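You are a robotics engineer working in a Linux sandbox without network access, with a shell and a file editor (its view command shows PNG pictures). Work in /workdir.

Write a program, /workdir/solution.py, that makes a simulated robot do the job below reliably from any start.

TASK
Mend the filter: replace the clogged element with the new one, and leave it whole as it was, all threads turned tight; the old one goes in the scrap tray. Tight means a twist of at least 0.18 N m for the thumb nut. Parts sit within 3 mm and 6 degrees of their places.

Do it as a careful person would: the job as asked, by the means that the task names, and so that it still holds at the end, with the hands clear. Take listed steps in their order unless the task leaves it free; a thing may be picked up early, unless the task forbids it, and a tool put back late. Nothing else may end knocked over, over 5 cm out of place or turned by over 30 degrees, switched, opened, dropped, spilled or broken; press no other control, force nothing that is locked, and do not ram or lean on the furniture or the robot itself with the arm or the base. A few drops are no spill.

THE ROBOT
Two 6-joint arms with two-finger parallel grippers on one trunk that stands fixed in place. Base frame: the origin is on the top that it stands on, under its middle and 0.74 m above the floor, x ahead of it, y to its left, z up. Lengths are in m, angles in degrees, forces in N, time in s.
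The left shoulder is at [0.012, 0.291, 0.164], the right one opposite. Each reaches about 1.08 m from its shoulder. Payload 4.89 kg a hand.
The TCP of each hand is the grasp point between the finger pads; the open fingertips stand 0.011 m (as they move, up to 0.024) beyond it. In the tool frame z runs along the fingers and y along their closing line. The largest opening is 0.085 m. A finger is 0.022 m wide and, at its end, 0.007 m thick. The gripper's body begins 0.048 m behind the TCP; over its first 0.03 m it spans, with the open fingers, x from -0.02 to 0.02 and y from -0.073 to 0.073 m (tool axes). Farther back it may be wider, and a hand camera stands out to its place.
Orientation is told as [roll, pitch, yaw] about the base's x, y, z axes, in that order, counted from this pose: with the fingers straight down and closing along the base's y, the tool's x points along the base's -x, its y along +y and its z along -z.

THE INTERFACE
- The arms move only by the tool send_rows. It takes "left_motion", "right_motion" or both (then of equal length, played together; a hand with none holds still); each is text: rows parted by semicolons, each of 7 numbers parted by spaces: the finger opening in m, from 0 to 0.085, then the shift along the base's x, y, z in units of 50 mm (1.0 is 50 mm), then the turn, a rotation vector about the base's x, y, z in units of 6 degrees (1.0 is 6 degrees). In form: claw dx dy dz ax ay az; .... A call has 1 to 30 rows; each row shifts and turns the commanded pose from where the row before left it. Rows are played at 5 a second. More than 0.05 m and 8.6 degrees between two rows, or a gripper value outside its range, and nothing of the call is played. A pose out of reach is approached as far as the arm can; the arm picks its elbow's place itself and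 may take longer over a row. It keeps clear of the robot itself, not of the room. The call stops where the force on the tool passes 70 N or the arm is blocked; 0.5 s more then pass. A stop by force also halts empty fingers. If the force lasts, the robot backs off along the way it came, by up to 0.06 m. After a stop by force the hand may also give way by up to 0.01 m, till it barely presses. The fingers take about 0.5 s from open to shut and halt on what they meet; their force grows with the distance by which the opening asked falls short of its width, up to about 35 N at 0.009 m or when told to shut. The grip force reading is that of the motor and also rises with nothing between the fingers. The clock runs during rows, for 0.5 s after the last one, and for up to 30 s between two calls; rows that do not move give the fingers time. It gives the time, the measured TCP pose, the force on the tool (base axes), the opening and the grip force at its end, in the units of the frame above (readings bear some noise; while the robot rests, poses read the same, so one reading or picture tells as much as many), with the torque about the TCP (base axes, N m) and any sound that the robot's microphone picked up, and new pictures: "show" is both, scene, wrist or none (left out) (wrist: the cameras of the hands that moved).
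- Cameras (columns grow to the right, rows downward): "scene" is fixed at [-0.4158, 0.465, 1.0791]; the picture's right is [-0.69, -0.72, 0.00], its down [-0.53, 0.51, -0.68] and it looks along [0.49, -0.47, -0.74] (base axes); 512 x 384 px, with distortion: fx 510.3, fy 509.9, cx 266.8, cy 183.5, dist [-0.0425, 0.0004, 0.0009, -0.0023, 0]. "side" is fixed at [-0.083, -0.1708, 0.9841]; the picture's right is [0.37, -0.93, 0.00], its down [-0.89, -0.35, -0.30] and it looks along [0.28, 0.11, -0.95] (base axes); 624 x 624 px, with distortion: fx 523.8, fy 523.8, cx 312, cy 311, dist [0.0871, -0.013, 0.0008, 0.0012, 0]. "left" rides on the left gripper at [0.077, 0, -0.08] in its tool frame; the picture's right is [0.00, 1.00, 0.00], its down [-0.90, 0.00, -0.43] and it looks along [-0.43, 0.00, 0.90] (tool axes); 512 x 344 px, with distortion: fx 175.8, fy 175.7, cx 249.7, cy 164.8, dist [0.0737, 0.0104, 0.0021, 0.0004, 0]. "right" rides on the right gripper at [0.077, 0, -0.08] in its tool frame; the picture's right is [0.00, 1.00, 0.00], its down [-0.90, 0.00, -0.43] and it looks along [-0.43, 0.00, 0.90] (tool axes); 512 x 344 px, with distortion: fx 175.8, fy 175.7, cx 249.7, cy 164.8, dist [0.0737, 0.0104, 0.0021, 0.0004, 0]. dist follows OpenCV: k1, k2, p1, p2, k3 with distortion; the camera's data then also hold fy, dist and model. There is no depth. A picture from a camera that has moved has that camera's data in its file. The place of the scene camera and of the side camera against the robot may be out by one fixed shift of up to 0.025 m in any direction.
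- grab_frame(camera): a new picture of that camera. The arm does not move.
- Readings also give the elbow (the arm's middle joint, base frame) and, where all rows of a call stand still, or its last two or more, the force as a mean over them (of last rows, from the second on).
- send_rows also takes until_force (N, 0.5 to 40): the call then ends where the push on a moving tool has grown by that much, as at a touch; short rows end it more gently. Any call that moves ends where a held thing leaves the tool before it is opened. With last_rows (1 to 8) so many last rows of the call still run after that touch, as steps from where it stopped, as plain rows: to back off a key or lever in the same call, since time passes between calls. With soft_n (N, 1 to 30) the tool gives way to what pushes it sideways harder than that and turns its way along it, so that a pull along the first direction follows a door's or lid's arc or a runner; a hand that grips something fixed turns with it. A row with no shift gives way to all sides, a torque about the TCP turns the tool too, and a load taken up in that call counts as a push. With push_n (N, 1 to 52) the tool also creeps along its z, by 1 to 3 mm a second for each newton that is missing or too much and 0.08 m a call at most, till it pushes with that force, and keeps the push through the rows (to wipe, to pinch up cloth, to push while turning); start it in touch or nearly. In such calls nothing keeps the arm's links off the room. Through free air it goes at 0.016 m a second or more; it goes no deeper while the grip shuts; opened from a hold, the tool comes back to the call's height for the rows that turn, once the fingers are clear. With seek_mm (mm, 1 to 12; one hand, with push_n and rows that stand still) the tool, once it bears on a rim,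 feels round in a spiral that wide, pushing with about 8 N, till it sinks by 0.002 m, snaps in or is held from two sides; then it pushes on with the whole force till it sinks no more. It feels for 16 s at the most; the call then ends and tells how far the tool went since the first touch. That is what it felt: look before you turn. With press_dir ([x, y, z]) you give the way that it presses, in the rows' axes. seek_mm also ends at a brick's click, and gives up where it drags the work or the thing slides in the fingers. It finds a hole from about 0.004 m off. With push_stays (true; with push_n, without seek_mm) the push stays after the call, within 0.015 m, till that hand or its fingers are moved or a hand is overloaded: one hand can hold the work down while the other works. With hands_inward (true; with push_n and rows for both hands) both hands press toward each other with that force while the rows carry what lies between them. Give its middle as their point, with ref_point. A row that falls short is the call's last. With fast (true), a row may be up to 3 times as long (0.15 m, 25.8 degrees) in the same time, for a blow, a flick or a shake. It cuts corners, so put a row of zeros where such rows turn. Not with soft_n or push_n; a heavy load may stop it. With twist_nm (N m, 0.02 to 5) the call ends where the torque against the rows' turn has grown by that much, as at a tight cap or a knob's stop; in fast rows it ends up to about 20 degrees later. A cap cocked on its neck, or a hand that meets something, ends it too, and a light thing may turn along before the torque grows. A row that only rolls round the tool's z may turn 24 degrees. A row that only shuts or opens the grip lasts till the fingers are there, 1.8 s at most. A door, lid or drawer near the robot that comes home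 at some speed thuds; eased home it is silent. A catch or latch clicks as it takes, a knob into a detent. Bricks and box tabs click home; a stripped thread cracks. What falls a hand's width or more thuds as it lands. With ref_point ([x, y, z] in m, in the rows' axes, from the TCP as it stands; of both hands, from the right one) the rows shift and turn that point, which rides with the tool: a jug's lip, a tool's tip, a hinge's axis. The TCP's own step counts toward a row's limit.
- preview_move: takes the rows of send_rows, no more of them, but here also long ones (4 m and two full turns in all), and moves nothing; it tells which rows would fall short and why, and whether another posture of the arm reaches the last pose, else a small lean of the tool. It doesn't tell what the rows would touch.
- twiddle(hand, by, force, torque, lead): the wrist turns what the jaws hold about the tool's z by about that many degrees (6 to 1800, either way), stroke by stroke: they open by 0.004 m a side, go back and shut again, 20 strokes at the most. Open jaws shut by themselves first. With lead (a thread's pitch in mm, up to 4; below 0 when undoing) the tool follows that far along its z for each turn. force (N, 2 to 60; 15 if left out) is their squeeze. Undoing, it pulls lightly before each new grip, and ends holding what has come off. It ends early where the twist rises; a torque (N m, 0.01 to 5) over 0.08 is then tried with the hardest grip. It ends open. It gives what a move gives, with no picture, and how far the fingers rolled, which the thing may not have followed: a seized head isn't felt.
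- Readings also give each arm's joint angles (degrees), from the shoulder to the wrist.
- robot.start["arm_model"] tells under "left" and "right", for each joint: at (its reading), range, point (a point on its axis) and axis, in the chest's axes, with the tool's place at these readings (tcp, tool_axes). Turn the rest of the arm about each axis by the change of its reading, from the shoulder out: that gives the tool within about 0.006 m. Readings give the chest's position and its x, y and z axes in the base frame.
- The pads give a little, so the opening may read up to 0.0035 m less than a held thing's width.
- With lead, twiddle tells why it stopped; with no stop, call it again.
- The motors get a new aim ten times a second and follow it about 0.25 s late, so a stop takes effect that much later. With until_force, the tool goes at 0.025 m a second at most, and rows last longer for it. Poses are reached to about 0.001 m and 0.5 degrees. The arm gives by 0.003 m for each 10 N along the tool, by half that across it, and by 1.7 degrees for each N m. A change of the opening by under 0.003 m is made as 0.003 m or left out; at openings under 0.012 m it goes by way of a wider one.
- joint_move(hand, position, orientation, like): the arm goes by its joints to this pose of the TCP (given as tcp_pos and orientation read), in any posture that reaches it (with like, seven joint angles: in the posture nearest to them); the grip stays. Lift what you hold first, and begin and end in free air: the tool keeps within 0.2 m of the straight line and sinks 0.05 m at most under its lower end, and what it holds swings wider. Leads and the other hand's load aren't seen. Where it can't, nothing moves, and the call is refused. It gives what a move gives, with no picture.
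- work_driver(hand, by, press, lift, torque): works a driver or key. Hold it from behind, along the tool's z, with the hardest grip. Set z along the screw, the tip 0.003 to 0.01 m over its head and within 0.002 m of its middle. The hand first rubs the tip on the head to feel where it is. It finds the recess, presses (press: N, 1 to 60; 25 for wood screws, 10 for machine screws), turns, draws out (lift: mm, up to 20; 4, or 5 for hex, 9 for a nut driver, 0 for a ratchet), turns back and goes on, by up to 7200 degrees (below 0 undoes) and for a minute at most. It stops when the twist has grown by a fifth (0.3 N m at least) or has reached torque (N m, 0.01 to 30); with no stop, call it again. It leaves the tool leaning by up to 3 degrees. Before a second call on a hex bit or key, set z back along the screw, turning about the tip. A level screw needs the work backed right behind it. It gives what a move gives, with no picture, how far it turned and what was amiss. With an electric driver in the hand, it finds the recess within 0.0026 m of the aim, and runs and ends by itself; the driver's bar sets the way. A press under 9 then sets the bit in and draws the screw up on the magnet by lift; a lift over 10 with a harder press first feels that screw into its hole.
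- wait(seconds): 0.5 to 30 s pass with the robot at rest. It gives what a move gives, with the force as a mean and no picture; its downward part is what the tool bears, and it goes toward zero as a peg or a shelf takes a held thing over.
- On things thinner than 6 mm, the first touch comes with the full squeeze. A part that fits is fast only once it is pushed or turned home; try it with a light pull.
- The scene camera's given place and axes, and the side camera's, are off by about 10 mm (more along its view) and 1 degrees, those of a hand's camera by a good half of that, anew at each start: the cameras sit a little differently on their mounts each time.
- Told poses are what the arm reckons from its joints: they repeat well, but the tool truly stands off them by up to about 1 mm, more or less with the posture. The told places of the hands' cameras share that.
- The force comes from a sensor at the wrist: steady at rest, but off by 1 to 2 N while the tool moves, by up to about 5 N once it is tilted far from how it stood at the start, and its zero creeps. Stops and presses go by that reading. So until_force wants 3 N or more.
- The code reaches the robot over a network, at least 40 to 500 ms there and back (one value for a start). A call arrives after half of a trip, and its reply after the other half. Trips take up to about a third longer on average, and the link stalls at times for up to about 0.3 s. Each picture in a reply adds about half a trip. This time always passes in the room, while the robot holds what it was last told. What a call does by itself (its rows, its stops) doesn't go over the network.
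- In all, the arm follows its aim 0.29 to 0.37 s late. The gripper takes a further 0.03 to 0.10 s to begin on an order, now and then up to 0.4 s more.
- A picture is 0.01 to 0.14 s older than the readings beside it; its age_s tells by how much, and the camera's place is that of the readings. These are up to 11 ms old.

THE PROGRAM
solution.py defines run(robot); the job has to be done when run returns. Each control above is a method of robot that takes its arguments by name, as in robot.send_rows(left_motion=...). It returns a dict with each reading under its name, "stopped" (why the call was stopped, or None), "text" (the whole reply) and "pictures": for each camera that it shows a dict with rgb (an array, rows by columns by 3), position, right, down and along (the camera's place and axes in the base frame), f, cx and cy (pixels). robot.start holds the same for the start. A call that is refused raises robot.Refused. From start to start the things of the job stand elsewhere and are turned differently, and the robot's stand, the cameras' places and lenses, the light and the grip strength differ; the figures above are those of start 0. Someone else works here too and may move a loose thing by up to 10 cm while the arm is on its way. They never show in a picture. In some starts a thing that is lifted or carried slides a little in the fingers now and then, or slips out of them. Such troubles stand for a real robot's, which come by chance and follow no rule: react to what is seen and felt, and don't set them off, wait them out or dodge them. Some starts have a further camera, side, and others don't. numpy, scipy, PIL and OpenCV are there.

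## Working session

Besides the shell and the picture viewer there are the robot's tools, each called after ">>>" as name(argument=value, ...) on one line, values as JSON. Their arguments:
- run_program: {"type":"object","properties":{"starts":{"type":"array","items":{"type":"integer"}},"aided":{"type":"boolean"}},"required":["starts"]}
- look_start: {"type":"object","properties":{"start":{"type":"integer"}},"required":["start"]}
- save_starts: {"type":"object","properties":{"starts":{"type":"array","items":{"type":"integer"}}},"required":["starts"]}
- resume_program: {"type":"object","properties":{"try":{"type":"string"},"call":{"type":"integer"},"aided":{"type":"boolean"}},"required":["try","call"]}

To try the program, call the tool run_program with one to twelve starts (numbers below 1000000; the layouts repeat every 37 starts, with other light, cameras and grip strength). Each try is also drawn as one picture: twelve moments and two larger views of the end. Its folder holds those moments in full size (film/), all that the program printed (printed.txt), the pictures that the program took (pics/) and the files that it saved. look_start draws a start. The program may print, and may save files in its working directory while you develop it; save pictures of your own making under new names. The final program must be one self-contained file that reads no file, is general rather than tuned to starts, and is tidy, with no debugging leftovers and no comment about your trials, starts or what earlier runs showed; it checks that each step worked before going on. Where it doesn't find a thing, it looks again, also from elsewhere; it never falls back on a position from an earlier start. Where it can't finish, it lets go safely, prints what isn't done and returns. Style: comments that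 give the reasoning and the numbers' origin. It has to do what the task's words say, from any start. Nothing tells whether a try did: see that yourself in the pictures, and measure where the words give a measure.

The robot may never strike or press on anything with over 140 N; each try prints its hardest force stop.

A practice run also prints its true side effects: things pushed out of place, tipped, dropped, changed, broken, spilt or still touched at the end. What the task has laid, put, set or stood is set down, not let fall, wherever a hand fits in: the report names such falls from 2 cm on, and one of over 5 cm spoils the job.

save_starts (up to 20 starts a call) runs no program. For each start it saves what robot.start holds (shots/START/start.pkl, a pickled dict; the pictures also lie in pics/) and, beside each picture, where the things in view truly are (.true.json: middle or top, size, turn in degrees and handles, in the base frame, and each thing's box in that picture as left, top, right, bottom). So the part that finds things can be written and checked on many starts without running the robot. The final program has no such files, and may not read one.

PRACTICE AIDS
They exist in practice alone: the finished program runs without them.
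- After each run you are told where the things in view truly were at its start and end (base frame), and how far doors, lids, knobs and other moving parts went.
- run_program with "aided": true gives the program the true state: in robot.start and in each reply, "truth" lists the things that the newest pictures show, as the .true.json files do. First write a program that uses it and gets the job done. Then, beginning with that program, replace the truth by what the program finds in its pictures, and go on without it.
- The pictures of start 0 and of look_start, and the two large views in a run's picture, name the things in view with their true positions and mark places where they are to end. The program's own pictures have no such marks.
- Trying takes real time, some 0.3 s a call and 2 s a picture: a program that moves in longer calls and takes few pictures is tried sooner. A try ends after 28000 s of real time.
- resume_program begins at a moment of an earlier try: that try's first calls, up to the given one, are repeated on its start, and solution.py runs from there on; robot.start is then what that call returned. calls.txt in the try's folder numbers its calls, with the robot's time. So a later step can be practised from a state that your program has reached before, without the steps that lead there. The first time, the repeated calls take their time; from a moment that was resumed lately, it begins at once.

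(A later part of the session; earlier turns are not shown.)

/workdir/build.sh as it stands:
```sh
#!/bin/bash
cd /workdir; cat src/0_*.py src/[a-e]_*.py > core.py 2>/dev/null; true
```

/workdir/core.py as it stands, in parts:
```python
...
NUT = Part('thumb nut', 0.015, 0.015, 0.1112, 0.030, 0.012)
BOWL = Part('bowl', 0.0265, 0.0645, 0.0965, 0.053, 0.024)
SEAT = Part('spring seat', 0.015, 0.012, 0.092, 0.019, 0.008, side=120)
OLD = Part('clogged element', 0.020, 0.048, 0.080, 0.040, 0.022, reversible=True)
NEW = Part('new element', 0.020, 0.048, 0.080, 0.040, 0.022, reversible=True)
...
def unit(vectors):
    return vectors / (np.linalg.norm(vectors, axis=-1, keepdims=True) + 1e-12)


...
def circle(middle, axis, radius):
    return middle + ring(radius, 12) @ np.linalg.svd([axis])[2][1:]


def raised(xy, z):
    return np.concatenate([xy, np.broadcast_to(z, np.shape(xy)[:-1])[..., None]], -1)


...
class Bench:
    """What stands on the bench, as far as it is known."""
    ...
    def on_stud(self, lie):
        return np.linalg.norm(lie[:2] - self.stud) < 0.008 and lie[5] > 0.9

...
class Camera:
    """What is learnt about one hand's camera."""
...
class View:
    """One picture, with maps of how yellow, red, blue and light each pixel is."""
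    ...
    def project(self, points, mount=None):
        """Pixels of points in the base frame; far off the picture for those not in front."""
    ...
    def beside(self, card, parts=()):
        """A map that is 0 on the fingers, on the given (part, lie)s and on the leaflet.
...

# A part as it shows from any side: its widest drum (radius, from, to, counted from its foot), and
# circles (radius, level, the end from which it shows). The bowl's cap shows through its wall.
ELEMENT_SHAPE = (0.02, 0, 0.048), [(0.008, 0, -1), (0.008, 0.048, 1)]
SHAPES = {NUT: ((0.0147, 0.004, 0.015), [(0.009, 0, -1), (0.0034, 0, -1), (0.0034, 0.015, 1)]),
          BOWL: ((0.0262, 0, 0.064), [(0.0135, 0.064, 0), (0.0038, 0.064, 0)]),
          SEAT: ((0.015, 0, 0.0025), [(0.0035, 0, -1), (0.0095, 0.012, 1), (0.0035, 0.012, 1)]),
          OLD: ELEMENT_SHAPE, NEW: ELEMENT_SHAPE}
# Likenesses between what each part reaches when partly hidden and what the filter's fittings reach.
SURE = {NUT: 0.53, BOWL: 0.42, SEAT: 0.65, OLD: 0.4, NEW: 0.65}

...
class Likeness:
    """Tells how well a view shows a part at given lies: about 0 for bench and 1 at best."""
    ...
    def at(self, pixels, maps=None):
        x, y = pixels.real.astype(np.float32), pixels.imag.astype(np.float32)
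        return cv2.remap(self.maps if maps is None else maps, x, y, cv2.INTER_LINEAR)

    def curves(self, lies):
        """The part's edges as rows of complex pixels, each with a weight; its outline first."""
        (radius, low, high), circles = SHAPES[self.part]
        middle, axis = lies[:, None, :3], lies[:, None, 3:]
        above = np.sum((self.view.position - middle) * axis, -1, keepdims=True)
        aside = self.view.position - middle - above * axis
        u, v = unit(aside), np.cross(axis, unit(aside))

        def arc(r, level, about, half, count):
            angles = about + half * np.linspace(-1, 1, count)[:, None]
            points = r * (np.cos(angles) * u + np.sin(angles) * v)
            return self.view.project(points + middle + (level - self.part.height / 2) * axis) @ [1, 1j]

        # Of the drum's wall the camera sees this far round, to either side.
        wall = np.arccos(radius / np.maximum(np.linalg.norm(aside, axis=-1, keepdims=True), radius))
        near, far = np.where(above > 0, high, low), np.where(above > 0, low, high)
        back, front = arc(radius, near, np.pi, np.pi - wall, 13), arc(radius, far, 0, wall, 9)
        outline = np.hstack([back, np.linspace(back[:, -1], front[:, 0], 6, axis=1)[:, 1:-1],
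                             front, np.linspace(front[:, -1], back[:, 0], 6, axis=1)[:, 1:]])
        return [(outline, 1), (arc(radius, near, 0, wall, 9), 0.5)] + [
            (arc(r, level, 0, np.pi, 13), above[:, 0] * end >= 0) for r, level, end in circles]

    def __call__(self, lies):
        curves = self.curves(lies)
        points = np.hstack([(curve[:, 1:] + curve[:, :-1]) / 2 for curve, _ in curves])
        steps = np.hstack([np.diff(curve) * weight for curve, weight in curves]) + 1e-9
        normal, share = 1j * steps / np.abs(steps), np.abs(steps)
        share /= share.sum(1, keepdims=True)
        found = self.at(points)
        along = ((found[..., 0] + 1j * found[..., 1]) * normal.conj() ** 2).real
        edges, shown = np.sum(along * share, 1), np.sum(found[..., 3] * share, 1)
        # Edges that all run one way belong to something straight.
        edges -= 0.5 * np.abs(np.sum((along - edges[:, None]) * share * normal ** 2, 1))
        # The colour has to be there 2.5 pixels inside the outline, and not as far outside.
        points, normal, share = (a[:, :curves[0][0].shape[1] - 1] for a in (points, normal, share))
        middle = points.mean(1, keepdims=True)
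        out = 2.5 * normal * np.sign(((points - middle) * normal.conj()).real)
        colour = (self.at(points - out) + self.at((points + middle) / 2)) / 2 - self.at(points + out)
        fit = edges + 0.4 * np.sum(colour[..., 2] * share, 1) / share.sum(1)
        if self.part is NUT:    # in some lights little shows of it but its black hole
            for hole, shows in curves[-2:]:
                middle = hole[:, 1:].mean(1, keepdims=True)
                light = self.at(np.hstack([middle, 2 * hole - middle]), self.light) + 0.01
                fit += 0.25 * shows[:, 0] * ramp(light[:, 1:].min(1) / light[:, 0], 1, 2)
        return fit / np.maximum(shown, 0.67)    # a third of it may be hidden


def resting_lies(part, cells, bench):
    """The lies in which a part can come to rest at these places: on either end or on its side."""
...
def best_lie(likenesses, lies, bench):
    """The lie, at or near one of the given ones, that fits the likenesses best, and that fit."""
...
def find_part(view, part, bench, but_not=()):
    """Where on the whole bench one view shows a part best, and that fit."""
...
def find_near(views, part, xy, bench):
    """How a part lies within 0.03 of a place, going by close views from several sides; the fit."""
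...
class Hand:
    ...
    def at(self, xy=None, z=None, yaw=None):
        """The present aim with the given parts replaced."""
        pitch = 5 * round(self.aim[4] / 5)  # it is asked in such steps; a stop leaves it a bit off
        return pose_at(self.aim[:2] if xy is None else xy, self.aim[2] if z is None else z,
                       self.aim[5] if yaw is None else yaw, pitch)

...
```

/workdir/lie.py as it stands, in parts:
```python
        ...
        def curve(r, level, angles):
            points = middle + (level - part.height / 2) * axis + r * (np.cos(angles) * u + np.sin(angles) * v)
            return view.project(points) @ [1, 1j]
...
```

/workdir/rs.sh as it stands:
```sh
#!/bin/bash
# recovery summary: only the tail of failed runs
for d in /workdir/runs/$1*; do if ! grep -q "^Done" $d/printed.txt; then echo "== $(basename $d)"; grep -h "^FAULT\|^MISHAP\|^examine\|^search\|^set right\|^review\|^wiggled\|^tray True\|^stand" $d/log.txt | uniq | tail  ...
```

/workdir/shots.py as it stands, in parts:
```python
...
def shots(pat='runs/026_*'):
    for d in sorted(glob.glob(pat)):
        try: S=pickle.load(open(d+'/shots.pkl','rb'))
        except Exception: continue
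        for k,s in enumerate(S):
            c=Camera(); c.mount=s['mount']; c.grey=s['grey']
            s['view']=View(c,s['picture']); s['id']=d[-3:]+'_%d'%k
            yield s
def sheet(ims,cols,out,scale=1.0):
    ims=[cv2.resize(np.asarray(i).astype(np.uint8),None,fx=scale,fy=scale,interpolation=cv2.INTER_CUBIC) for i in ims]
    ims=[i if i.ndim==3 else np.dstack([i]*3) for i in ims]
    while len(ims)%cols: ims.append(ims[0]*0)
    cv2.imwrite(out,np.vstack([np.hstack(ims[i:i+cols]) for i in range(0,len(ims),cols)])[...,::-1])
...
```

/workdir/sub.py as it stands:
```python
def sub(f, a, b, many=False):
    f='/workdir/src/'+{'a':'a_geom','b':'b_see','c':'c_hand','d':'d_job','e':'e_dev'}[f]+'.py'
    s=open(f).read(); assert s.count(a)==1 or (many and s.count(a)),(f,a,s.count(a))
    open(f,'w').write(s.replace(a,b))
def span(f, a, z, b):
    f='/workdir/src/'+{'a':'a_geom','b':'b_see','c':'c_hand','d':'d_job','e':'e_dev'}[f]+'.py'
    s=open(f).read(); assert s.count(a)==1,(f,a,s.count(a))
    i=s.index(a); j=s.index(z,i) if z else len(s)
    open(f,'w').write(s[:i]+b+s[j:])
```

```bash
cd /workdir; ./rs.sh 041 22; cat shots.py | head -40
```

```text
== 041_start10
examine bowl [144.1, 148.1] [143.9, 160.5, 27.1] [ 0.87  0.49 -0.02] 0.76
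set right bowl left [166.0, 173.0, 37.1] [   0.  -35. -151.] 0.053 [50.  6.] [4.8, 126.6, 61.0] [   0.   50. -200.]
stand bowl True 1.3
examine bowl [12.3, 123.6] [11.1, 123.9, 31.0] [-0.02 -0.02 -1.  ] 0.61
set right bowl left [4.8, 126.2, 59.2] [  0. -35. -16.] 0.054488928826853265 [50. 94.] [167.6, 162.1, 38.0] [ 0. 50. 30.]
stand bowl True -0.4
examine bowl [143.9, 148.3] [148.0, 153.4, 27.8] [0.86 0.51 0.  ] 0.74
set right bowl left [169.9, 166.3, 38.1] [   0.  -35. -149.] 0.053000000000000005 [50.  5.] [4.5, 126.7, 60.6] [   0.   50. -200.]
stand bowl True 2.5
examine bowl [12.3, 124.3] [12.5, 124.1, 31.6] [-0.03 -0.01 -1.  ] 0.61
set right bowl left [6.5, 126.7, 59.9] [  0. -35. -21.] 0.054068445944930155 [50. 93.] [167.7, 162.1, 37.3] [ 0. 50. 30.]
stand bowl True -0.1
examine bowl [143.4, 147.3] [144.0, 153.0, 27.2] [ 0.86  0.5  -0.01] 0.72
set right bowl left [166.0, 165.9, 37.3] [   0.  -35. -150.] 0.05300000000000002 [50.  5.] [4.6, 126.7, 60.8] [   0.   50. -200.]
stand bowl True 2.0
examine bowl [12.8, 122.7] [11.5, 123.7, 31.2] [-0.03 -0.01 -1.  ] 0.62
set right bowl left [5.3, 125.9, 59.4] [  0. -35. -16.] 0.05429717795869151 [50. 94.] [167.7, 162.1, 37.7] [ 0. 50. 30.]
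stand bowl True -0.2
examine bowl [143.3, 147.4] [150.7, 149.1, 27.5] [0.86 0.51 0.01] 0.75
set right bowl left [167.6, 159.2, 42.0] [   0.  -35. -149.] 0.053000000000000005 [50.  4.] [0.1, 128.3, 55.0] [   0.   50. -200.]
stand bowl True 3.5
examine bowl [11.9, 123.6] [8.5, 123.4, 31.0] [-0.02 -0.   -1.  ] 0.61
== 041_start13
stand thumb nut True 0.4
examine thumb nut [144.4, 220.5] [141.8, 220.1, 12.8] [ 1.   -0.01 -0.03] 0.9
set right thumb nut right [147.1, 220.1, 27.6] [  0. -20. 179.] 0.030000000000000002 [50. 22.] [52.3, 133.2, 23.7] [  0.  50. 130.
stand thumb nut True -0.1
examine thumb nut [60.3, 124.4] [54.9, 131.2, 7.3] [-0.06  0.05  1.  ] 0.89
stand thumb nut True -0.3
stand bowl True 0.1
stand spring seat True -0.7
FAULT clogged element [138.1, 67.4, 171.3]
MISHAP the clogged element has left the fingers
examine clogged element [137.7, 67.5] [142.0, 97.9, 63.7] [-0.41  0.28  0.87] 0.31
search clogged element left 0 [69.1, 7.4, 21.9] 0.7
examine clogged element [69.1, 7.4] [65.7, 7.4, 17.2] [ 0.35 -0.94  0.01] 0.68
MISHAP neither arm can get at the clogged element
examine clogged element [65.7, 7.4] [66.2, 7.1, 18.2] [ 0.37 -0.93  0.05] 0.69
MISHAP neither arm can get at the clogged element
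examine clogged element [66.2, 7.1] [66.3, 7.5, 17.9] [ 0.37 -0.93  0.04] 0.7
MISHAP neither arm can get at the clogged element
examine clogged element [66.3, 7.5] [66.5, 7.2, 18.3] [ 0.36 -0.93  0.05] 0.67
MISHAP neither arm can get at the clogged element
examine clogged element [66.5, 7.2] [66.6, 7.5, 18.2] [ 0.36 -0.93  0.05] 0.7
MISHAP neither arm can get at the clogged element
== 041_start35
examine new element [128.9, 135.7] [128.6, 136.7, 21.0] [-0.73 -0.68  0.  ] 1.04
set right new element right [142.1, 149.2, 32.9] [  0. -35. 223.] 0.04000000000000001 [50.  5.] [161.1, 108.9, 45.0] [ 0. 50. 60.]
stand new element True 0.4
examine new element [155.7, 100.1] [155.2, 100.5, 23.9] [ 0.01 -0.    1.  ] 1.03
FAULT spring seat [145.8, -9.7, 151.3]
MISHAP the spring seat has left the fingers
examine spring seat [145.7, -9.4] [146.2, -9.4, 84.8] [-0.   -0.17 -0.99] 0.36
search spring seat left 0 [147.0, -55.4, 17.2] 0.38
examine spring seat [147.0, -55.4] [136.6, -39.1, 83.2] [ 0.09  0.74 -0.66] 0.31
search spring seat left 0.14 [147.2, 34.0, 17.2] 0.38
examine spring seat [147.2, 34.0] [142.7, 33.0, 17.4] [-0.89 -0.21 -0.4 ] 0.42
search spring seat left -0.14 [148.7, 50.3, 11.1] 0.4
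examine spring seat [148.7, 50.3] [128.8, 58.9, 8.2] [ 0.01  0.9  -0.43] 0.43
search spring seat left 0 [111.7, 35.8, 12.9] 0.33
examine spring seat [111.7, 35.8] [113.1, 37.1, 10.0] [-0.88 -0.41 -0.25] 0.39
search spring seat left 0.14 [171.8, 46.2, 10.6] 0.31
examine spring seat [171.8, 46.2] [172.9, 46.1, 7.6] [ 0.32  0.48 -0.82] 0.4
search spring seat left -0.14 [133.6, -32.6, 47.2] 0.3
search spring seat left 0 [149.3, -40.8, 48.4] 0.36
examine spring seat [149.3, -40.8] [146.4, -10.1, 86.7] [ 0.02 -0.05  1.  ] 0.41
search spring seat left 0.14 [178.1, -55.5, 9.9] 0.3
search spring seat left -0.14 [132.9, -31.8, 47.4] 0.28
import pickle,glob
from core import *
def shots(pat='runs/026_*'):
    for d in sorted(glob.glob(pat)):
        try: S=pickle.load(open(d+'/shots.pkl','rb'))
        except Exception: continue
        for k,s in enumerate(S):
            c=Camera(); c.mount=s['mount']; c.grey=s['grey']
            s['view']=View(c,s['picture']); s['id']=d[-3:]+'_%d'%k
            yield s
def sheet(ims,cols,out,scale=1.0):
    ims=[cv2.resize(np.asarray(i).astype(np.uint8),None,fx=scale,fy=scale,interpolation=cv2.INTER_CUBIC) for i in ims]
    ims=[i if i.ndim==3 else np.dstack([i]*3) for i in ims]
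    while len(ims)%cols: ims.append(ims[0]*0)
    cv2.imwrite(out,np.vstack([np.hstack(ims[i:i+cols]) for i in range(0,len(ims),cols)])[...,::-1])
if __name__=='__main__':
    S={s['id']:s for s in shots()}
    sheet([S[k]['picture']['rgb'][:260] for k in ('113_1','123_3','124_3','126_3','127_5','127_6','128_3','133_3')],2,'v/a.png',1.4)
    print([k for k in S if k[:3] in('127','113')])
```

```bash
cd /workdir; cat > t16.py <<'EOF'
import pickle, sys
from core import *
import core
from shots import sheet
def load(s):
    b = Bench(); b.card, b.tray, b.plate = s['card'], s['tray'], s['plate']
    parts = {p.name: p for p in (NUT, BOWL, SEAT, OLD, NEW)}
    b.lies = {parts[k]: v for k, v in s['lies'].items()}
    views = []
    for v in s['views']:
        c = Camera(); c.mount, c.grey = v['mount'], v['grey']
        w = View(c, v['picture']); w.clear = v['clear']; w.changed = v['changed']; views.append(w)
    return b, parts[s['part']], views
def crop(v, p, r=50):
    u = v.project(np.array(p)).round().astype(int)
    im = np.pad(v.picture['rgb'], ((r, r), (r, r), (0, 0)))
    return im[u[1]:u[1] + 2 * r, u[0]:u[0] + 2 * r]
if __name__ == '__main__':
    S = pickle.load(open('runs/041_start10/shots.pkl', 'rb'))
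    ims = []
    for s in S[-3:-1] + S[-1:]:
        b, part, views = load(s)
        ims += [crop(v, raised(s['xy'], 0.04), 60) for v in views]
        print(s['xy'], [v.position.round(3) for v in views])
    likes = [Likeness(v, part, v.beside(b.card, [(o, l) for o, l in b.lies.items() if not b.on_stud(l)])) for v in views]
    for up in (1, -1):
        lies = resting_lies(part, s['xy'] + np.mgrid[-0.01:0.011:0.002, -0.01:0.011:0.002].reshape(2, -1).T, b)
        lie, fit = best_lie(likes, lies[lies[:, 5] == up], b)
        print(up, lie.round(3), fit, [l(lie[None]).round(2) for l in likes])
    sheet(ims, 3, 'v/a.png', 2.5)
EOF
python3 t16.py 2>&1 | tail
```

```text
[0.0127651  0.12269017] [array([0.061, 0.065, 0.182]), array([0.079, 0.161, 0.181]), array([-0.013,  0.194,  0.182])]
[0.14332687 0.14744187] [array([0.118, 0.219, 0.182]), array([0.202, 0.196, 0.182]), array([0.21 , 0.11 , 0.183])]
[0.0118729  0.12364307] [array([0.061, 0.066, 0.182]), array([0.078, 0.162, 0.182]), array([-0.013,  0.195,  0.182])]
1 [ 0.007  0.123  0.03  -0.015  0.012  1.   ] 0.5993866636663522 [array([0.61]), array([0.62]), array([0.56])]
-1 [ 0.008  0.124  0.03  -0.014 -0.023 -1.   ] 0.6056487265554639 [array([0.62]), array([0.62]), array([0.57])]
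```

View /workdir/v/a.png

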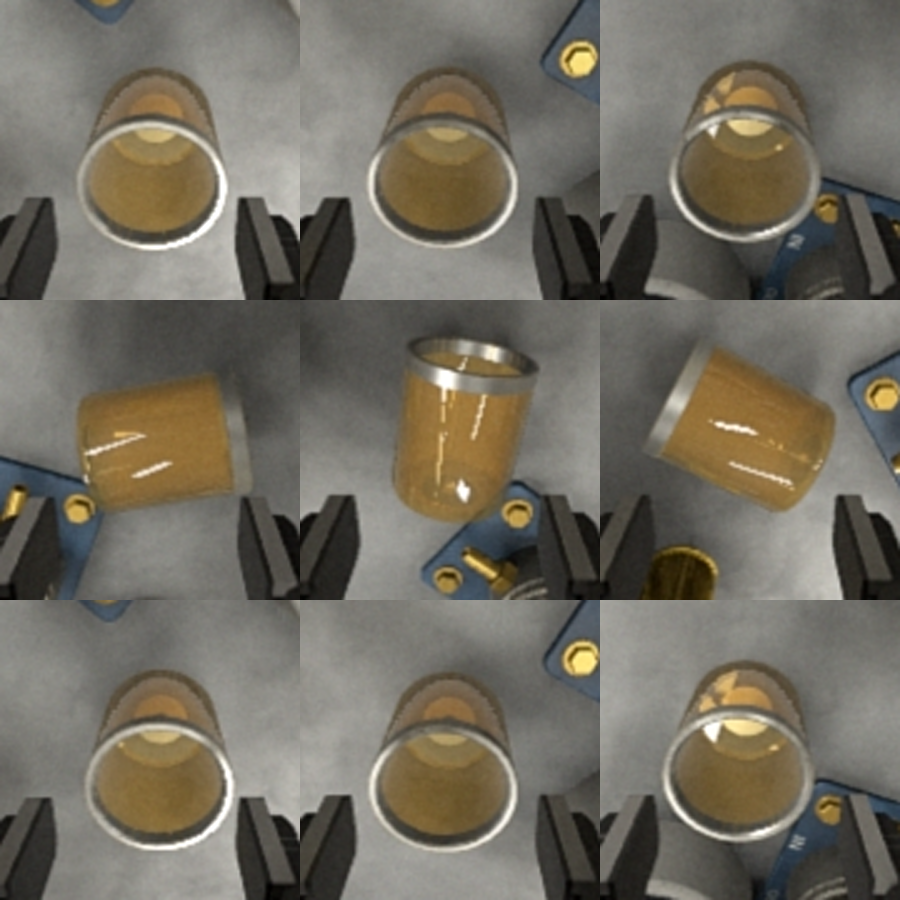

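```bash
cd /workdir; cat > t15.py <<'EOF'
from sub import *
span('b', '''    def curves(self, lies):''', '''    def __call__(self, lies):''', '''    def curves(self, lies):
        """The part's edges as rows of complex pixels, each with a weight; its outline first.

        Also arcs across the visible side of its wall, 4 mm from its foot and from its top.
        """
        (radius, low, high), circles = SHAPES[self.part]
        middle, axis = lies[:, None, :3], lies[:, None, 3:]
        above = np.sum((self.view.position - middle) * axis, -1, keepdims=True)
        aside = self.view.position - middle - above * axis
        u, v = unit(aside), np.cross(axis, unit(aside))

        def arc(r, level, about, half, count):
            angles = about + half * np.linspace(-1, 1, count)[:, None]
            points = middle + r * (np.cos(angles) * u + np.sin(angles) * v)
            return self.view.project(points + (level - self.part.height / 2) * axis) @ [1, 1j]

        # Of the drum's wall the camera sees this far round, to either side.
        wall = np.arccos(radius / np.maximum(np.linalg.norm(aside, axis=-1, keepdims=True), radius))
        near, far = np.where(above > 0, high, low), np.where(above > 0, low, high)
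        back, front = arc(radius, near, np.pi, np.pi - wall, 13), arc(radius, far, 0, wall, 9)
        outline = np.hstack([back, np.linspace(back[:, -1], front[:, 0], 6, axis=1)[:, 1:-1],
                             front, np.linspace(front[:, -1], back[:, 0], 6, axis=1)[:, 1:]])
        edges = [(outline, 1), (arc(radius, near, 0, wall, 9), 0.5)]
        edges += [(arc(r, at, 0, np.pi, 13), above[:, 0] * end >= 0) for r, at, end in circles]
        return edges, [arc(radius, level, 0, 0.7 * wall, 7) for level in (0.004, high - 0.004)]

''')
sub('b', "        curves = self.curves(lies)\n", "        curves, (foot, top) = self.curves(lies)\n")
sub('b', '''        if self.part is NUT:    # in some lights''', '''        if self.part is BOWL:   # its ends are told apart by the steel band round its foot
            fit += 0.15 * np.mean(self.at(top)[..., 2] - self.at(foot)[..., 2], 1)
        if self.part is NUT:    # in some lights''')
EOF
python3 t15.py; ./build.sh
cat > t17.py <<'EOF'
from t16 import *
import glob
ims = []
for d in sorted(glob.glob('runs/0[234]*/shots.pkl')):
    try: S = pickle.load(open(d, 'rb'))
    except Exception: continue
    for k, s in enumerate(S):
        if s['part'] != 'bowl' or s.get('kind') != 'close' or 'changed' not in s['views'][0]: continue
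        b, part, views = load(s)
        lie, fit = find_near(views, part, s['xy'], b)
        likes = [Likeness(v, part, v.beside(b.card, [(o, l) for o, l in b.lies.items() if not b.on_stud(l)])) for v in views]
        flip = lie * [1, 1, 1, -1, -1, -1]
        ff = np.mean([l(flip[None])[0] for l in likes])
        band = np.mean([np.mean(l.at(t)[..., 2] - l.at(f)[..., 2]) for l in likes for _, (f, t) in [l.curves(lie[None])]])
        print(len(ims), d[5:-10], k, lie[5].round(2), f'{fit:.2f} {ff:.2f} band {band:.2f}', flush=True)
        v = views[len(views) // 2]
        im = v.picture['rgb'].copy()
        cv2.circle(im, tuple(int(x) for x in v.project(lie[:3] + 0.032 * lie[3:])), 3, (0, 255, 0), -1)
        v.picture = dict(v.picture, rgb=im)
        ims.append(crop(v, lie[:3], 55))
sheet(ims, 9, 'v/a.png', 1.2)
EOF
time python3 t17.py 2>&1 | awk '{printf "%s | ", $0} NR%2==0{print ""}'
```

```text
Traceback (most recent call last): |   File "/workdir/t17.py", line 8, in <module> | 
KeyError: 'part' | 
real	0m0.447s
user	0m0.586s
sys	0m0.052s
```

View /workdir/v/a.png

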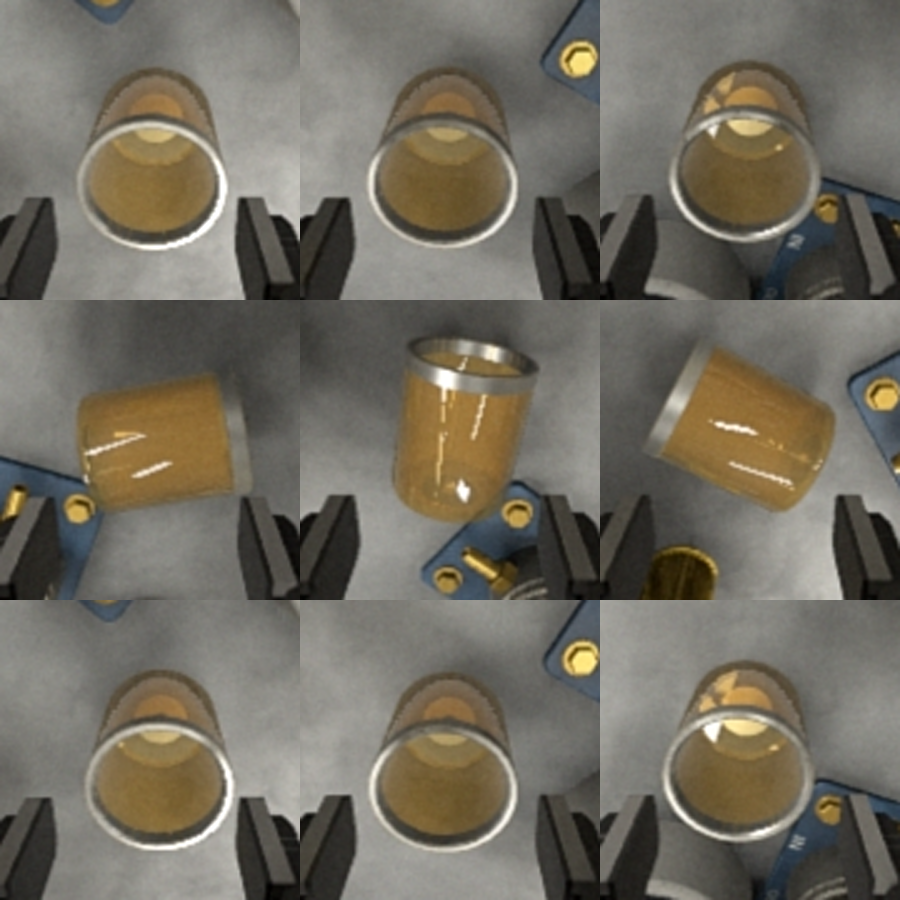

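```bash
cd /workdir; sed -i "s/if s\['part'\] != 'bowl'/if s.get('part') != 'bowl'/" t17.py; time python3 t17.py 2>&1 | awk '{printf "%s | ", $0} NR%2==0{print ""}'
```

```text
0 031_start25 22 -0.21 0.35 0.08 band 0.60 | 1 032_start26 0 -0.02 0.19 0.16 band 0.10 | 
2 032_start29 5 1.0 0.92 0.55 band 0.76 | 3 032_start30 10 1.0 1.04 0.63 band 0.72 | 
4 032_start31 0 0.95 0.40 0.18 band 0.57 | 5 032_start31 2 -0.05 0.93 0.58 band 0.91 | 
6 032_start31 3 -0.02 0.91 0.57 band 0.89 | 7 032_start31 4 -0.01 0.96 0.57 band 0.91 | 
8 032_start31 5 -0.06 0.90 0.54 band 0.95 | 9 032_start31 6 -0.07 0.91 0.59 band 0.94 | 
10 032_start31 7 -0.01 0.90 0.59 band 0.86 | 11 032_start31 8 1.0 0.89 0.47 band 0.79 | 
12 032_start32 2 0.02 0.80 0.59 band 0.34 | 13 032_start32 3 -0.03 0.78 0.57 band 0.76 | 
14 032_start32 4 1.0 0.63 0.51 band 0.54 | 15 032_start32 5 -0.02 0.87 0.55 band 0.94 | 
16 032_start32 6 1.0 0.91 0.49 band 0.76 | 17 033_start134 0 1.0 0.91 0.51 band 0.70 | 
18 033_start136 0 0.84 0.45 0.24 band 0.64 | 19 033_start136 2 1.0 0.89 0.51 band 0.72 | 
20 033_start142 0 0.99 0.80 0.44 band 0.67 | 21 033_start142 2 1.0 0.96 0.58 band 0.70 | 
22 034_start147 0 1.0 0.81 0.46 band 0.63 | 23 034_start152 0 0.4 0.31 0.06 band 0.61 | 
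24 034_start152 2 1.0 0.90 0.52 band 0.82 | 25 034_start154 0 1.0 0.78 0.52 band 0.50 | 
26 034_start154 2 1.0 1.00 0.59 band 0.79 | 27 034_start154 3 -0.04 0.05 0.03 band 0.00 | 
28 034_start154 4 0.78 0.07 0.02 band 0.04 | 29 034_start154 6 1.0 0.83 0.47 band 0.84 | 
30 041_start10 0 -0.87 0.18 -0.05 band 0.59 | 31 041_start10 2 0.02 0.88 0.58 band 0.92 | 
32 041_start10 3 -1.0 0.63 0.53 band 0.09 | 33 041_start10 4 1.0 0.70 0.61 band 0.50 | 
34 041_start10 5 0.02 0.83 0.61 band 0.86 | 35 041_start10 6 1.0 0.63 0.55 band 0.36 | 
36 041_start10 7 0.01 0.80 0.44 band 0.93 | 37 041_start10 8 1.0 0.62 0.55 band 0.32 | 
38 041_start10 9 0.01 0.79 0.43 band 0.94 | 39 041_start10 10 1.0 0.63 0.55 band 0.35 | 
40 041_start10 11 0.0 0.79 0.58 band 0.87 | 41 041_start10 12 1.0 0.65 0.55 band 0.36 | 
42 041_start19 0 -0.19 0.19 0.07 band 0.23 | 43 041_start19 2 -0.02 0.82 0.53 band 0.85 | 
44 041_start19 3 1.0 0.86 0.46 band 0.84 | 45 041_start2 0 -0.22 0.35 0.10 band 0.59 | 
46 041_start2 2 1.0 0.94 0.51 band 0.76 | 47 041_start2 3 -0.94 0.17 -0.01 band 0.31 | 
48 041_start2 5 -0.07 0.84 0.56 band 0.62 | 49 041_start2 6 0.07 0.86 0.57 band 0.81 | 
50 041_start2 7 -0.07 0.86 0.58 band 0.61 | 51 041_start2 8 0.03 0.90 0.57 band 0.82 | 
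52 041_start2 9 -0.01 0.87 0.58 band 0.95 | 53 041_start2 10 1.0 0.62 0.49 band 0.51 | 
54 041_start2 11 -0.05 0.91 0.52 band 0.93 | 55 041_start2 12 1.0 0.85 0.45 band 0.81 | 
56 041_start24 0 1.0 0.92 0.52 band 0.73 | 
real	2m3.116s
user	1m51.643s
sys	0m3.596s
```

View /workdir/v/a.png

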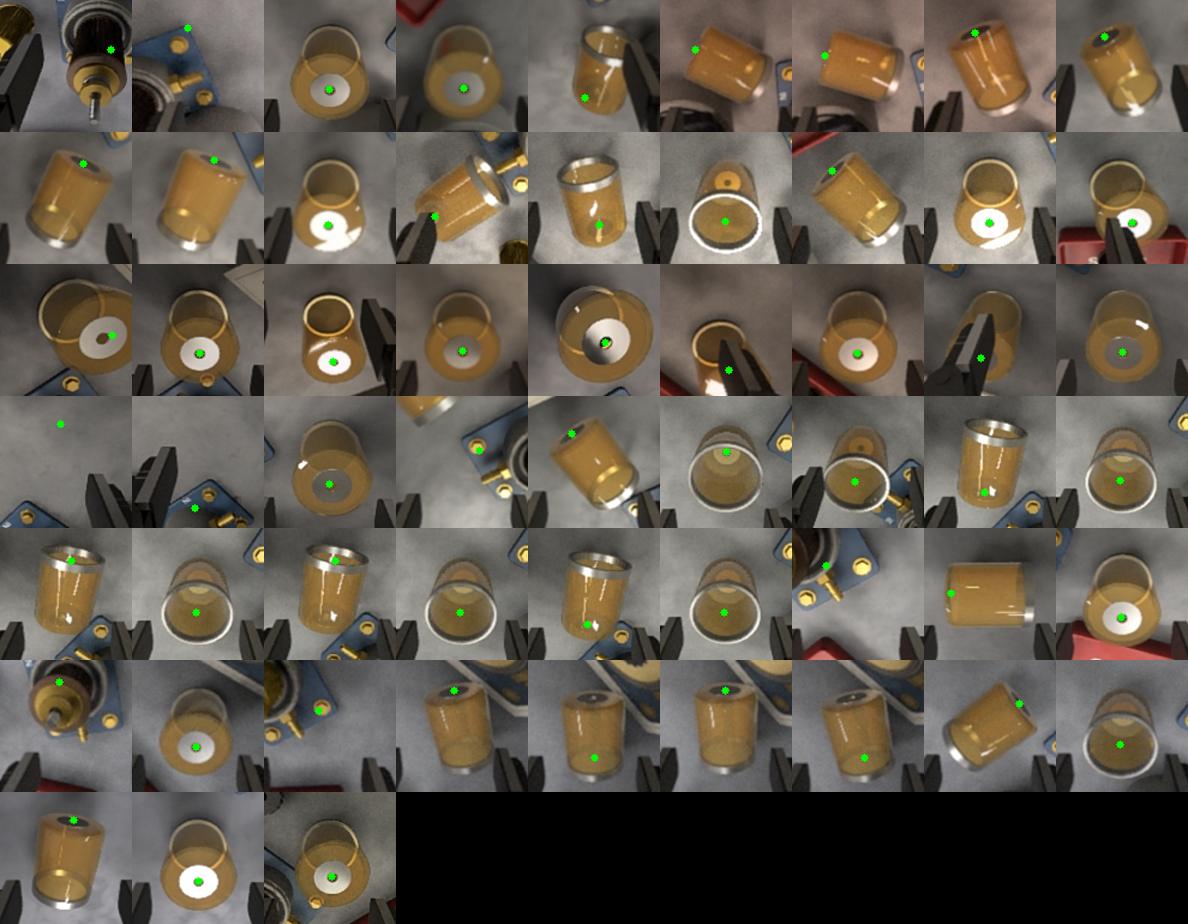

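```bash
cd /workdir; cat > t18.py <<'EOF'
from t16 import *
import glob
out, n = [], 0
real = [2,3,11,16,17,19,20,21,22,24,25,26,29,44,46,55,56,14,32,33,35,37,39,41,53,5,6,7,8,9,10,12,13,15,31,34,40,43,48,50,52,54,36,38,49,51]
wrong = [14,33,35,37,39,41,53,36,38,49,51]
for d in sorted(glob.glob('runs/0[234]*/shots.pkl')):
    try: S = pickle.load(open(d, 'rb'))
    except Exception: continue
    for k, s in enumerate(S):
        if s.get('part') != 'bowl' or s.get('kind') != 'close' or 'changed' not in s['views'][0]: continue
        lie = None
        if n in real:
            b, part, views = load(s)
            lie, fit = find_near(views, part, s['xy'], b)
            if n in wrong: lie[3:] *= -1
        out.append((n, s, lie)); n += 1
pickle.dump(out, open('bowls.pkl', 'wb'))
EOF
python3 t18.py; cp src_v4/b_see.py src/b_see.py; ./build.sh
cat > t19.py <<'EOF'
from t16 import *
from multiprocessing import Pool
cv2.setNumThreads(1)
def one(item):
    n, s, true = item
    b, part, views = load(s)
    if true is None:
        return n, None, find_near(views, part, s['xy'], b)[1], 0
    likes = [Likeness(v, part, v.beside(b.card, [(o, l) for o, l in b.lies.items() if not b.on_stud(l)])) for v in views]
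    fits = []
    for sign in (1, -1):
        lies = np.array([np.r_[true[:3] + k * 0.002 * true[3:] * [1, 1, 0], sign * true[3:]] for k in range(-4, 5)])
        fits.append(best_lie(likes, lies, b)[1])
    return n, true[5], *fits
if __name__ == '__main__':
    R = Pool(2).map(one, pickle.load(open('bowls.pkl', 'rb')))
    for name, test in (('up', lambda u: u > 0.9), ('down', lambda u: u < -0.9), ('side', lambda u: abs(u) < 0.5)):
        r = np.array([x[2:] for x in R if x[1] is not None and test(x[1])])
        print(name, 'fit min %.2f mean %.2f' % (r[:, 0].min(), r[:, 0].mean()), 'margins', *np.sort(r[:, 0] - r[:, 1]).round(2))
    print('none', *[f'{x[0]}:{x[2]:.2f}' for x in R if x[1] is None])
EOF
time python3 t19.py
```

```text
up fit min 0.70 mean 0.79 margins 0.05 0.06 0.09 0.09 0.1 0.1 0.11 0.11 0.12 0.12 0.12 0.13 0.13 0.14 0.14 0.14 0.15
down fit min 0.57 mean 0.61 margins 0.01 0.02 0.02 0.03 0.03 0.05 0.07 0.07
side fit min 0.66 mean 0.73 margins -0.09 -0.08 -0.07 -0.06 -0.03 -0.0 0.0 0.02 0.02 0.02 0.03 0.03 0.03 0.04 0.04 0.04 0.08 0.08 0.1 0.1 0.11
none 0:0.29 1:0.19 4:0.15 18:0.26 23:0.17 27:0.04 28:0.05 30:0.12 42:0.16 45:0.25 47:0.12
real	0m38.554s
user	1m8.094s
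sys	0m0.998s
```

```bash
cd /workdir; cat > t15.py <<'EOF'
from sub import *
sub('b', "BOWL: ((0.0262, 0, 0.064), [(0.0135, 0.064, 0), (0.0038, 0.064, 0)]),",
    "BOWL: ((0.0262, 0.006, 0.064), [(0.0265, 0, 0), (0.0135, 0.064, 1), (0.0038, 0.064, 1)]),")
EOF
python3 t15.py; ./build.sh; python3 t19.py
cat > t15.py <<'EOF'
from sub import *
sub('b', '''        if self.part is NUT:    # in some lights''', '''        if self.part is BOWL:   # its cap is steel, whereas one looks into its mouth on amber
            toward = np.sum(unit(self.view.position - lies[:, :3]) * lies[:, 3:], 1)
            ends = np.where(toward[:, None] > 0, curves[-2][0], curves[-3][0])[:, 1:]
            amber = self.at(0.65 * ends + 0.35 * ends.mean(1, keepdims=True))[..., 2].mean(1)
            fit += 0.2 * (0.5 - amber) * np.clip(3 * toward, -1, 1)
        if self.part is NUT:    # in some lights''')
EOF
python3 t15.py; ./build.sh; python3 t19.py
```

```text
up fit min 0.66 mean 0.76 margins -0.04 -0.02 -0.01 -0.01 0.01 0.01 0.02 0.03 0.04 0.04 0.04 0.05 0.05 0.05 0.08 0.09 0.12
down fit min 0.69 mean 0.71 margins 0.12 0.12 0.13 0.13 0.13 0.14 0.14 0.15
side fit min 0.65 mean 0.76 margins -0.03 -0.03 -0.03 -0.03 0.02 0.03 0.05 0.05 0.06 0.06 0.06 0.06 0.07 0.08 0.11 0.11 0.13 0.13 0.13 0.13 0.14
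none 0:0.31 1:0.20 4:0.17 18:0.20 23:0.18 27:0.05 28:0.06 30:0.14 42:0.12 45:0.29 47:0.11
up fit min 0.77 mean 0.86 margins -0.05 -0.01 -0.01 0.02 0.03 0.03 0.04 0.04 0.04 0.06 0.07 0.08 0.08 0.09 0.09 0.12 0.17
down fit min 0.78 mean 0.80 margins 0.3 0.32 0.32 0.33 0.33 0.33 0.33 0.34
side fit min 0.66 mean 0.76 margins 0.04 0.04 0.06 0.06 0.07 0.07 0.08 0.08 0.09 0.09 0.1 0.1 0.1 0.11 0.11 0.11 0.12 0.12 0.13 0.16 0.21
none 0:0.33 1:0.23 4:0.26 18:0.19 23:0.25 27:0.15 28:0.17 30:0.19 42:0.21 45:0.32 47:0.18
```

```bash
cd /workdir; cat > t15.py <<'EOF'
from sub import *
span('b', '''            ends = np.where(toward''', '''            fit += 0.2 * (0.5 - amber)''', '''            end = np.where(toward[:, None] > 0, 0.65 * curves[-2][0], 0.33 * curves[-3][0])[:, 1:]
            end += end.mean(1, keepdims=True) * np.where(toward[:, None] > 0, 0.35 / 0.65, 0.67 / 0.33)
            amber = self.at(end)[..., 2].mean(1)
''')
EOF
python3 t15.py; ./build.sh; python3 t19.py
```

```text
up fit min 0.77 mean 0.86 margins 0.16 0.18 0.19 0.2 0.23 0.23 0.24 0.24 0.24 0.24 0.25 0.26 0.28 0.28 0.28 0.28 0.32
down fit min 0.79 mean 0.81 margins 0.32 0.32 0.33 0.33 0.33 0.33 0.35 0.36
side fit min 0.67 mean 0.76 margins 0.04 0.06 0.06 0.07 0.07 0.08 0.08 0.09 0.09 0.09 0.1 0.1 0.11 0.11 0.11 0.12 0.12 0.12 0.12 0.18 0.23
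none 0:0.33 1:0.23 4:0.26 18:0.33 23:0.25 27:0.15 28:0.17 30:0.19 42:0.21 45:0.32 47:0.18
```

```bash
cd /workdir; cat > t15.py <<'EOF'
from sub import *
span('b', '''        if self.part is BOWL:   # its cap''', '''        if self.part is NUT:    # in some lights''', '''        if self.part is BOWL:   # the end that faces the camera is the top if its middle is steel
            toward = np.sum(unit(self.view.position - lies[:, :3]) * lies[:, 3:], 1)
            foot, cap = (curve[:, 1:] for curve, _ in curves[2:4])
            middle = np.where(toward[:, None] > 0, cap, foot).mean(1, keepdims=True)
            amber = self.at(middle + 0.65 * (cap - cap.mean(1, keepdims=True)))[..., 2].mean(1)
            fit += 0.2 * (0.5 - amber) * np.clip(3 * toward, -1, 1)
''')
span('b', '''# A part as it shows from any side''', '''# Likenesses between''', '''# A part as it shows from any side: its widest drum (radius, from, to, counted from its foot), and
# circles (radius, level, the end from which it shows). The bowl's steel foot shows through it.
ELEMENT_SHAPE = (0.02, 0, 0.048), [(0.008, 0, -1), (0.008, 0.048, 1)]
SHAPES = {NUT: ((0.0147, 0.004, 0.015), [(0.009, 0, -1), (0.0034, 0, -1), (0.0034, 0.015, 1)]),
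          BOWL: ((0.0262, 0.006, 0.064), [(0.0265, 0, 0), (0.0135, 0.064, 1), (0.0038, 0.064, 1)]),
          SEAT: ((0.015, 0, 0.0025), [(0.0035, 0, -1), (0.0095, 0.012, 1), (0.0035, 0.012, 1)]),
          OLD: ELEMENT_SHAPE, NEW: ELEMENT_SHAPE}
''')
sub('b', 'BOWL: 0.42,', 'BOWL: 0.48,')
EOF
python3 t15.py; ./build.sh; python3 t19.py
cat > t20.py <<'EOF'
from t16 import *
import glob
from multiprocessing import Pool
cv2.setNumThreads(1)
def one(s):
    b, part, views = load(s)
    lie, fit = find_part(views[0], part, b)
    true = s['next']
    return f"{fit:.2f}{'' if true is None else '/%.0f' % (1000 * np.linalg.norm(lie[:2] - true[:2]))}"
if __name__ == '__main__':
    items = []
    for d in sorted(glob.glob('runs/0[234]*/shots.pkl')):
        try: S = pickle.load(open(d, 'rb'))
        except Exception: continue
        for k, s in enumerate(S):
            if s.get('part') == 'bowl' and s.get('kind') == 'over' and 'changed' in s['views'][0]:
                s['next'] = S[k + 1]['xy'] if k + 1 < len(S) else None
                items.append(s)
    print(*Pool(2).map(one, items))
EOF
python3 t20.py
```

```text
up fit min 0.77 mean 0.86 margins 0.16 0.18 0.19 0.2 0.23 0.23 0.24 0.24 0.24 0.25 0.25 0.26 0.28 0.28 0.28 0.29 0.32
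down fit min 0.79 mean 0.81 margins 0.32 0.32 0.33 0.33 0.33 0.35 0.36 0.36
side fit min 0.67 mean 0.76 margins 0.04 0.05 0.05 0.07 0.08 0.08 0.08 0.08 0.09 0.09 0.09 0.1 0.1 0.11 0.11 0.11 0.12 0.12 0.12 0.17 0.22
none 0:0.34 1:0.23 4:0.28 18:0.24 23:0.27 27:0.15 28:0.17 30:0.19 42:0.21 45:0.34 47:0.37
0.82/195 0.81/202 0.37/65 0.87/204 0.78/202 0.34/149 0.88/203 0.79/202 0.39 0.31/109 0.40/99 0.36/69 0.30/114 0.39/101 0.36/70 0.32/104 0.38/99 0.36 0.77/5 0.87/0 0.88/2 0.85/0 0.93/0 0.87/1 0.87/0 0.91/0 0.92/1 0.87/6
```

```bash
cd /workdir; python3 - <<'EOF'
from sub import *
sub('b', 'BOWL: 0.48,', 'BOWL: 0.55,')
EOF
./build.sh
cat > t21.py <<'EOF'
from t16 import *
import glob
from multiprocessing import Pool
cv2.setNumThreads(1)
def one(s):
    b, part, views = load(s)
    lie, fit = find_near(views, part, s['xy'], b)
    if fit < SURE[part]: return None
    likes = [Likeness(v, part, v.beside(b.card, [(o, l) for o, l in b.lies.items() if not b.on_stud(l)])) for v in views]
    lies = resting_lies(part, lie[:2] + np.mgrid[-0.004:0.005:0.002, -0.004:0.005:0.002].reshape(2, -1).T, b)
    lies = lies[lies[:, 3:] @ lie[3:] < -0.4]
    other, ff = best_lie(likes, lies, b)
    ims = []
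    for v in (views[0], views[-1]):
        im = cv2.resize(crop(v, lie[:3], 22), None, fx=2.5, fy=2.5, interpolation=cv2.INTER_CUBIC)
        d = (v.project(lie[:3] + 0.02 * lie[3:]) - v.project(lie[:3])) * 2.5
        cv2.circle(im, tuple(int(x) for x in 55 + d), 2, (0, 255, 0), -1)
        ims.append(im)
    im = np.hstack(ims)
    cv2.putText(im, f'{lie[5]:.1f} {fit:.2f} {fit - ff:.2f} {other[3:] @ lie[3:]:.1f}', (2, 12), 0, 0.45, (255, 255, 255), 1)
    return im
if __name__ == '__main__':
    items = []
    for d in sorted(glob.glob('runs/0[234]*/shots.pkl')):
        try: S = pickle.load(open(d, 'rb'))
        except Exception: continue
        items += [s for s in S if s.get('part') in ('thumb nut', 'spring seat') and s.get('kind') == 'close' and 'changed' in s['views'][0]]
    items.sort(key=lambda s: s['part'])
    ims = [i for i in Pool(2).map(one, items) if i is not None]
    print(len(items), len(ims))
    sheet(ims, 6, 'v/a.png', 1.0)
EOF
time python3 t21.py
```

```text
128 79
real	2m51.849s
user	4m55.584s
sys	0m17.770s
```

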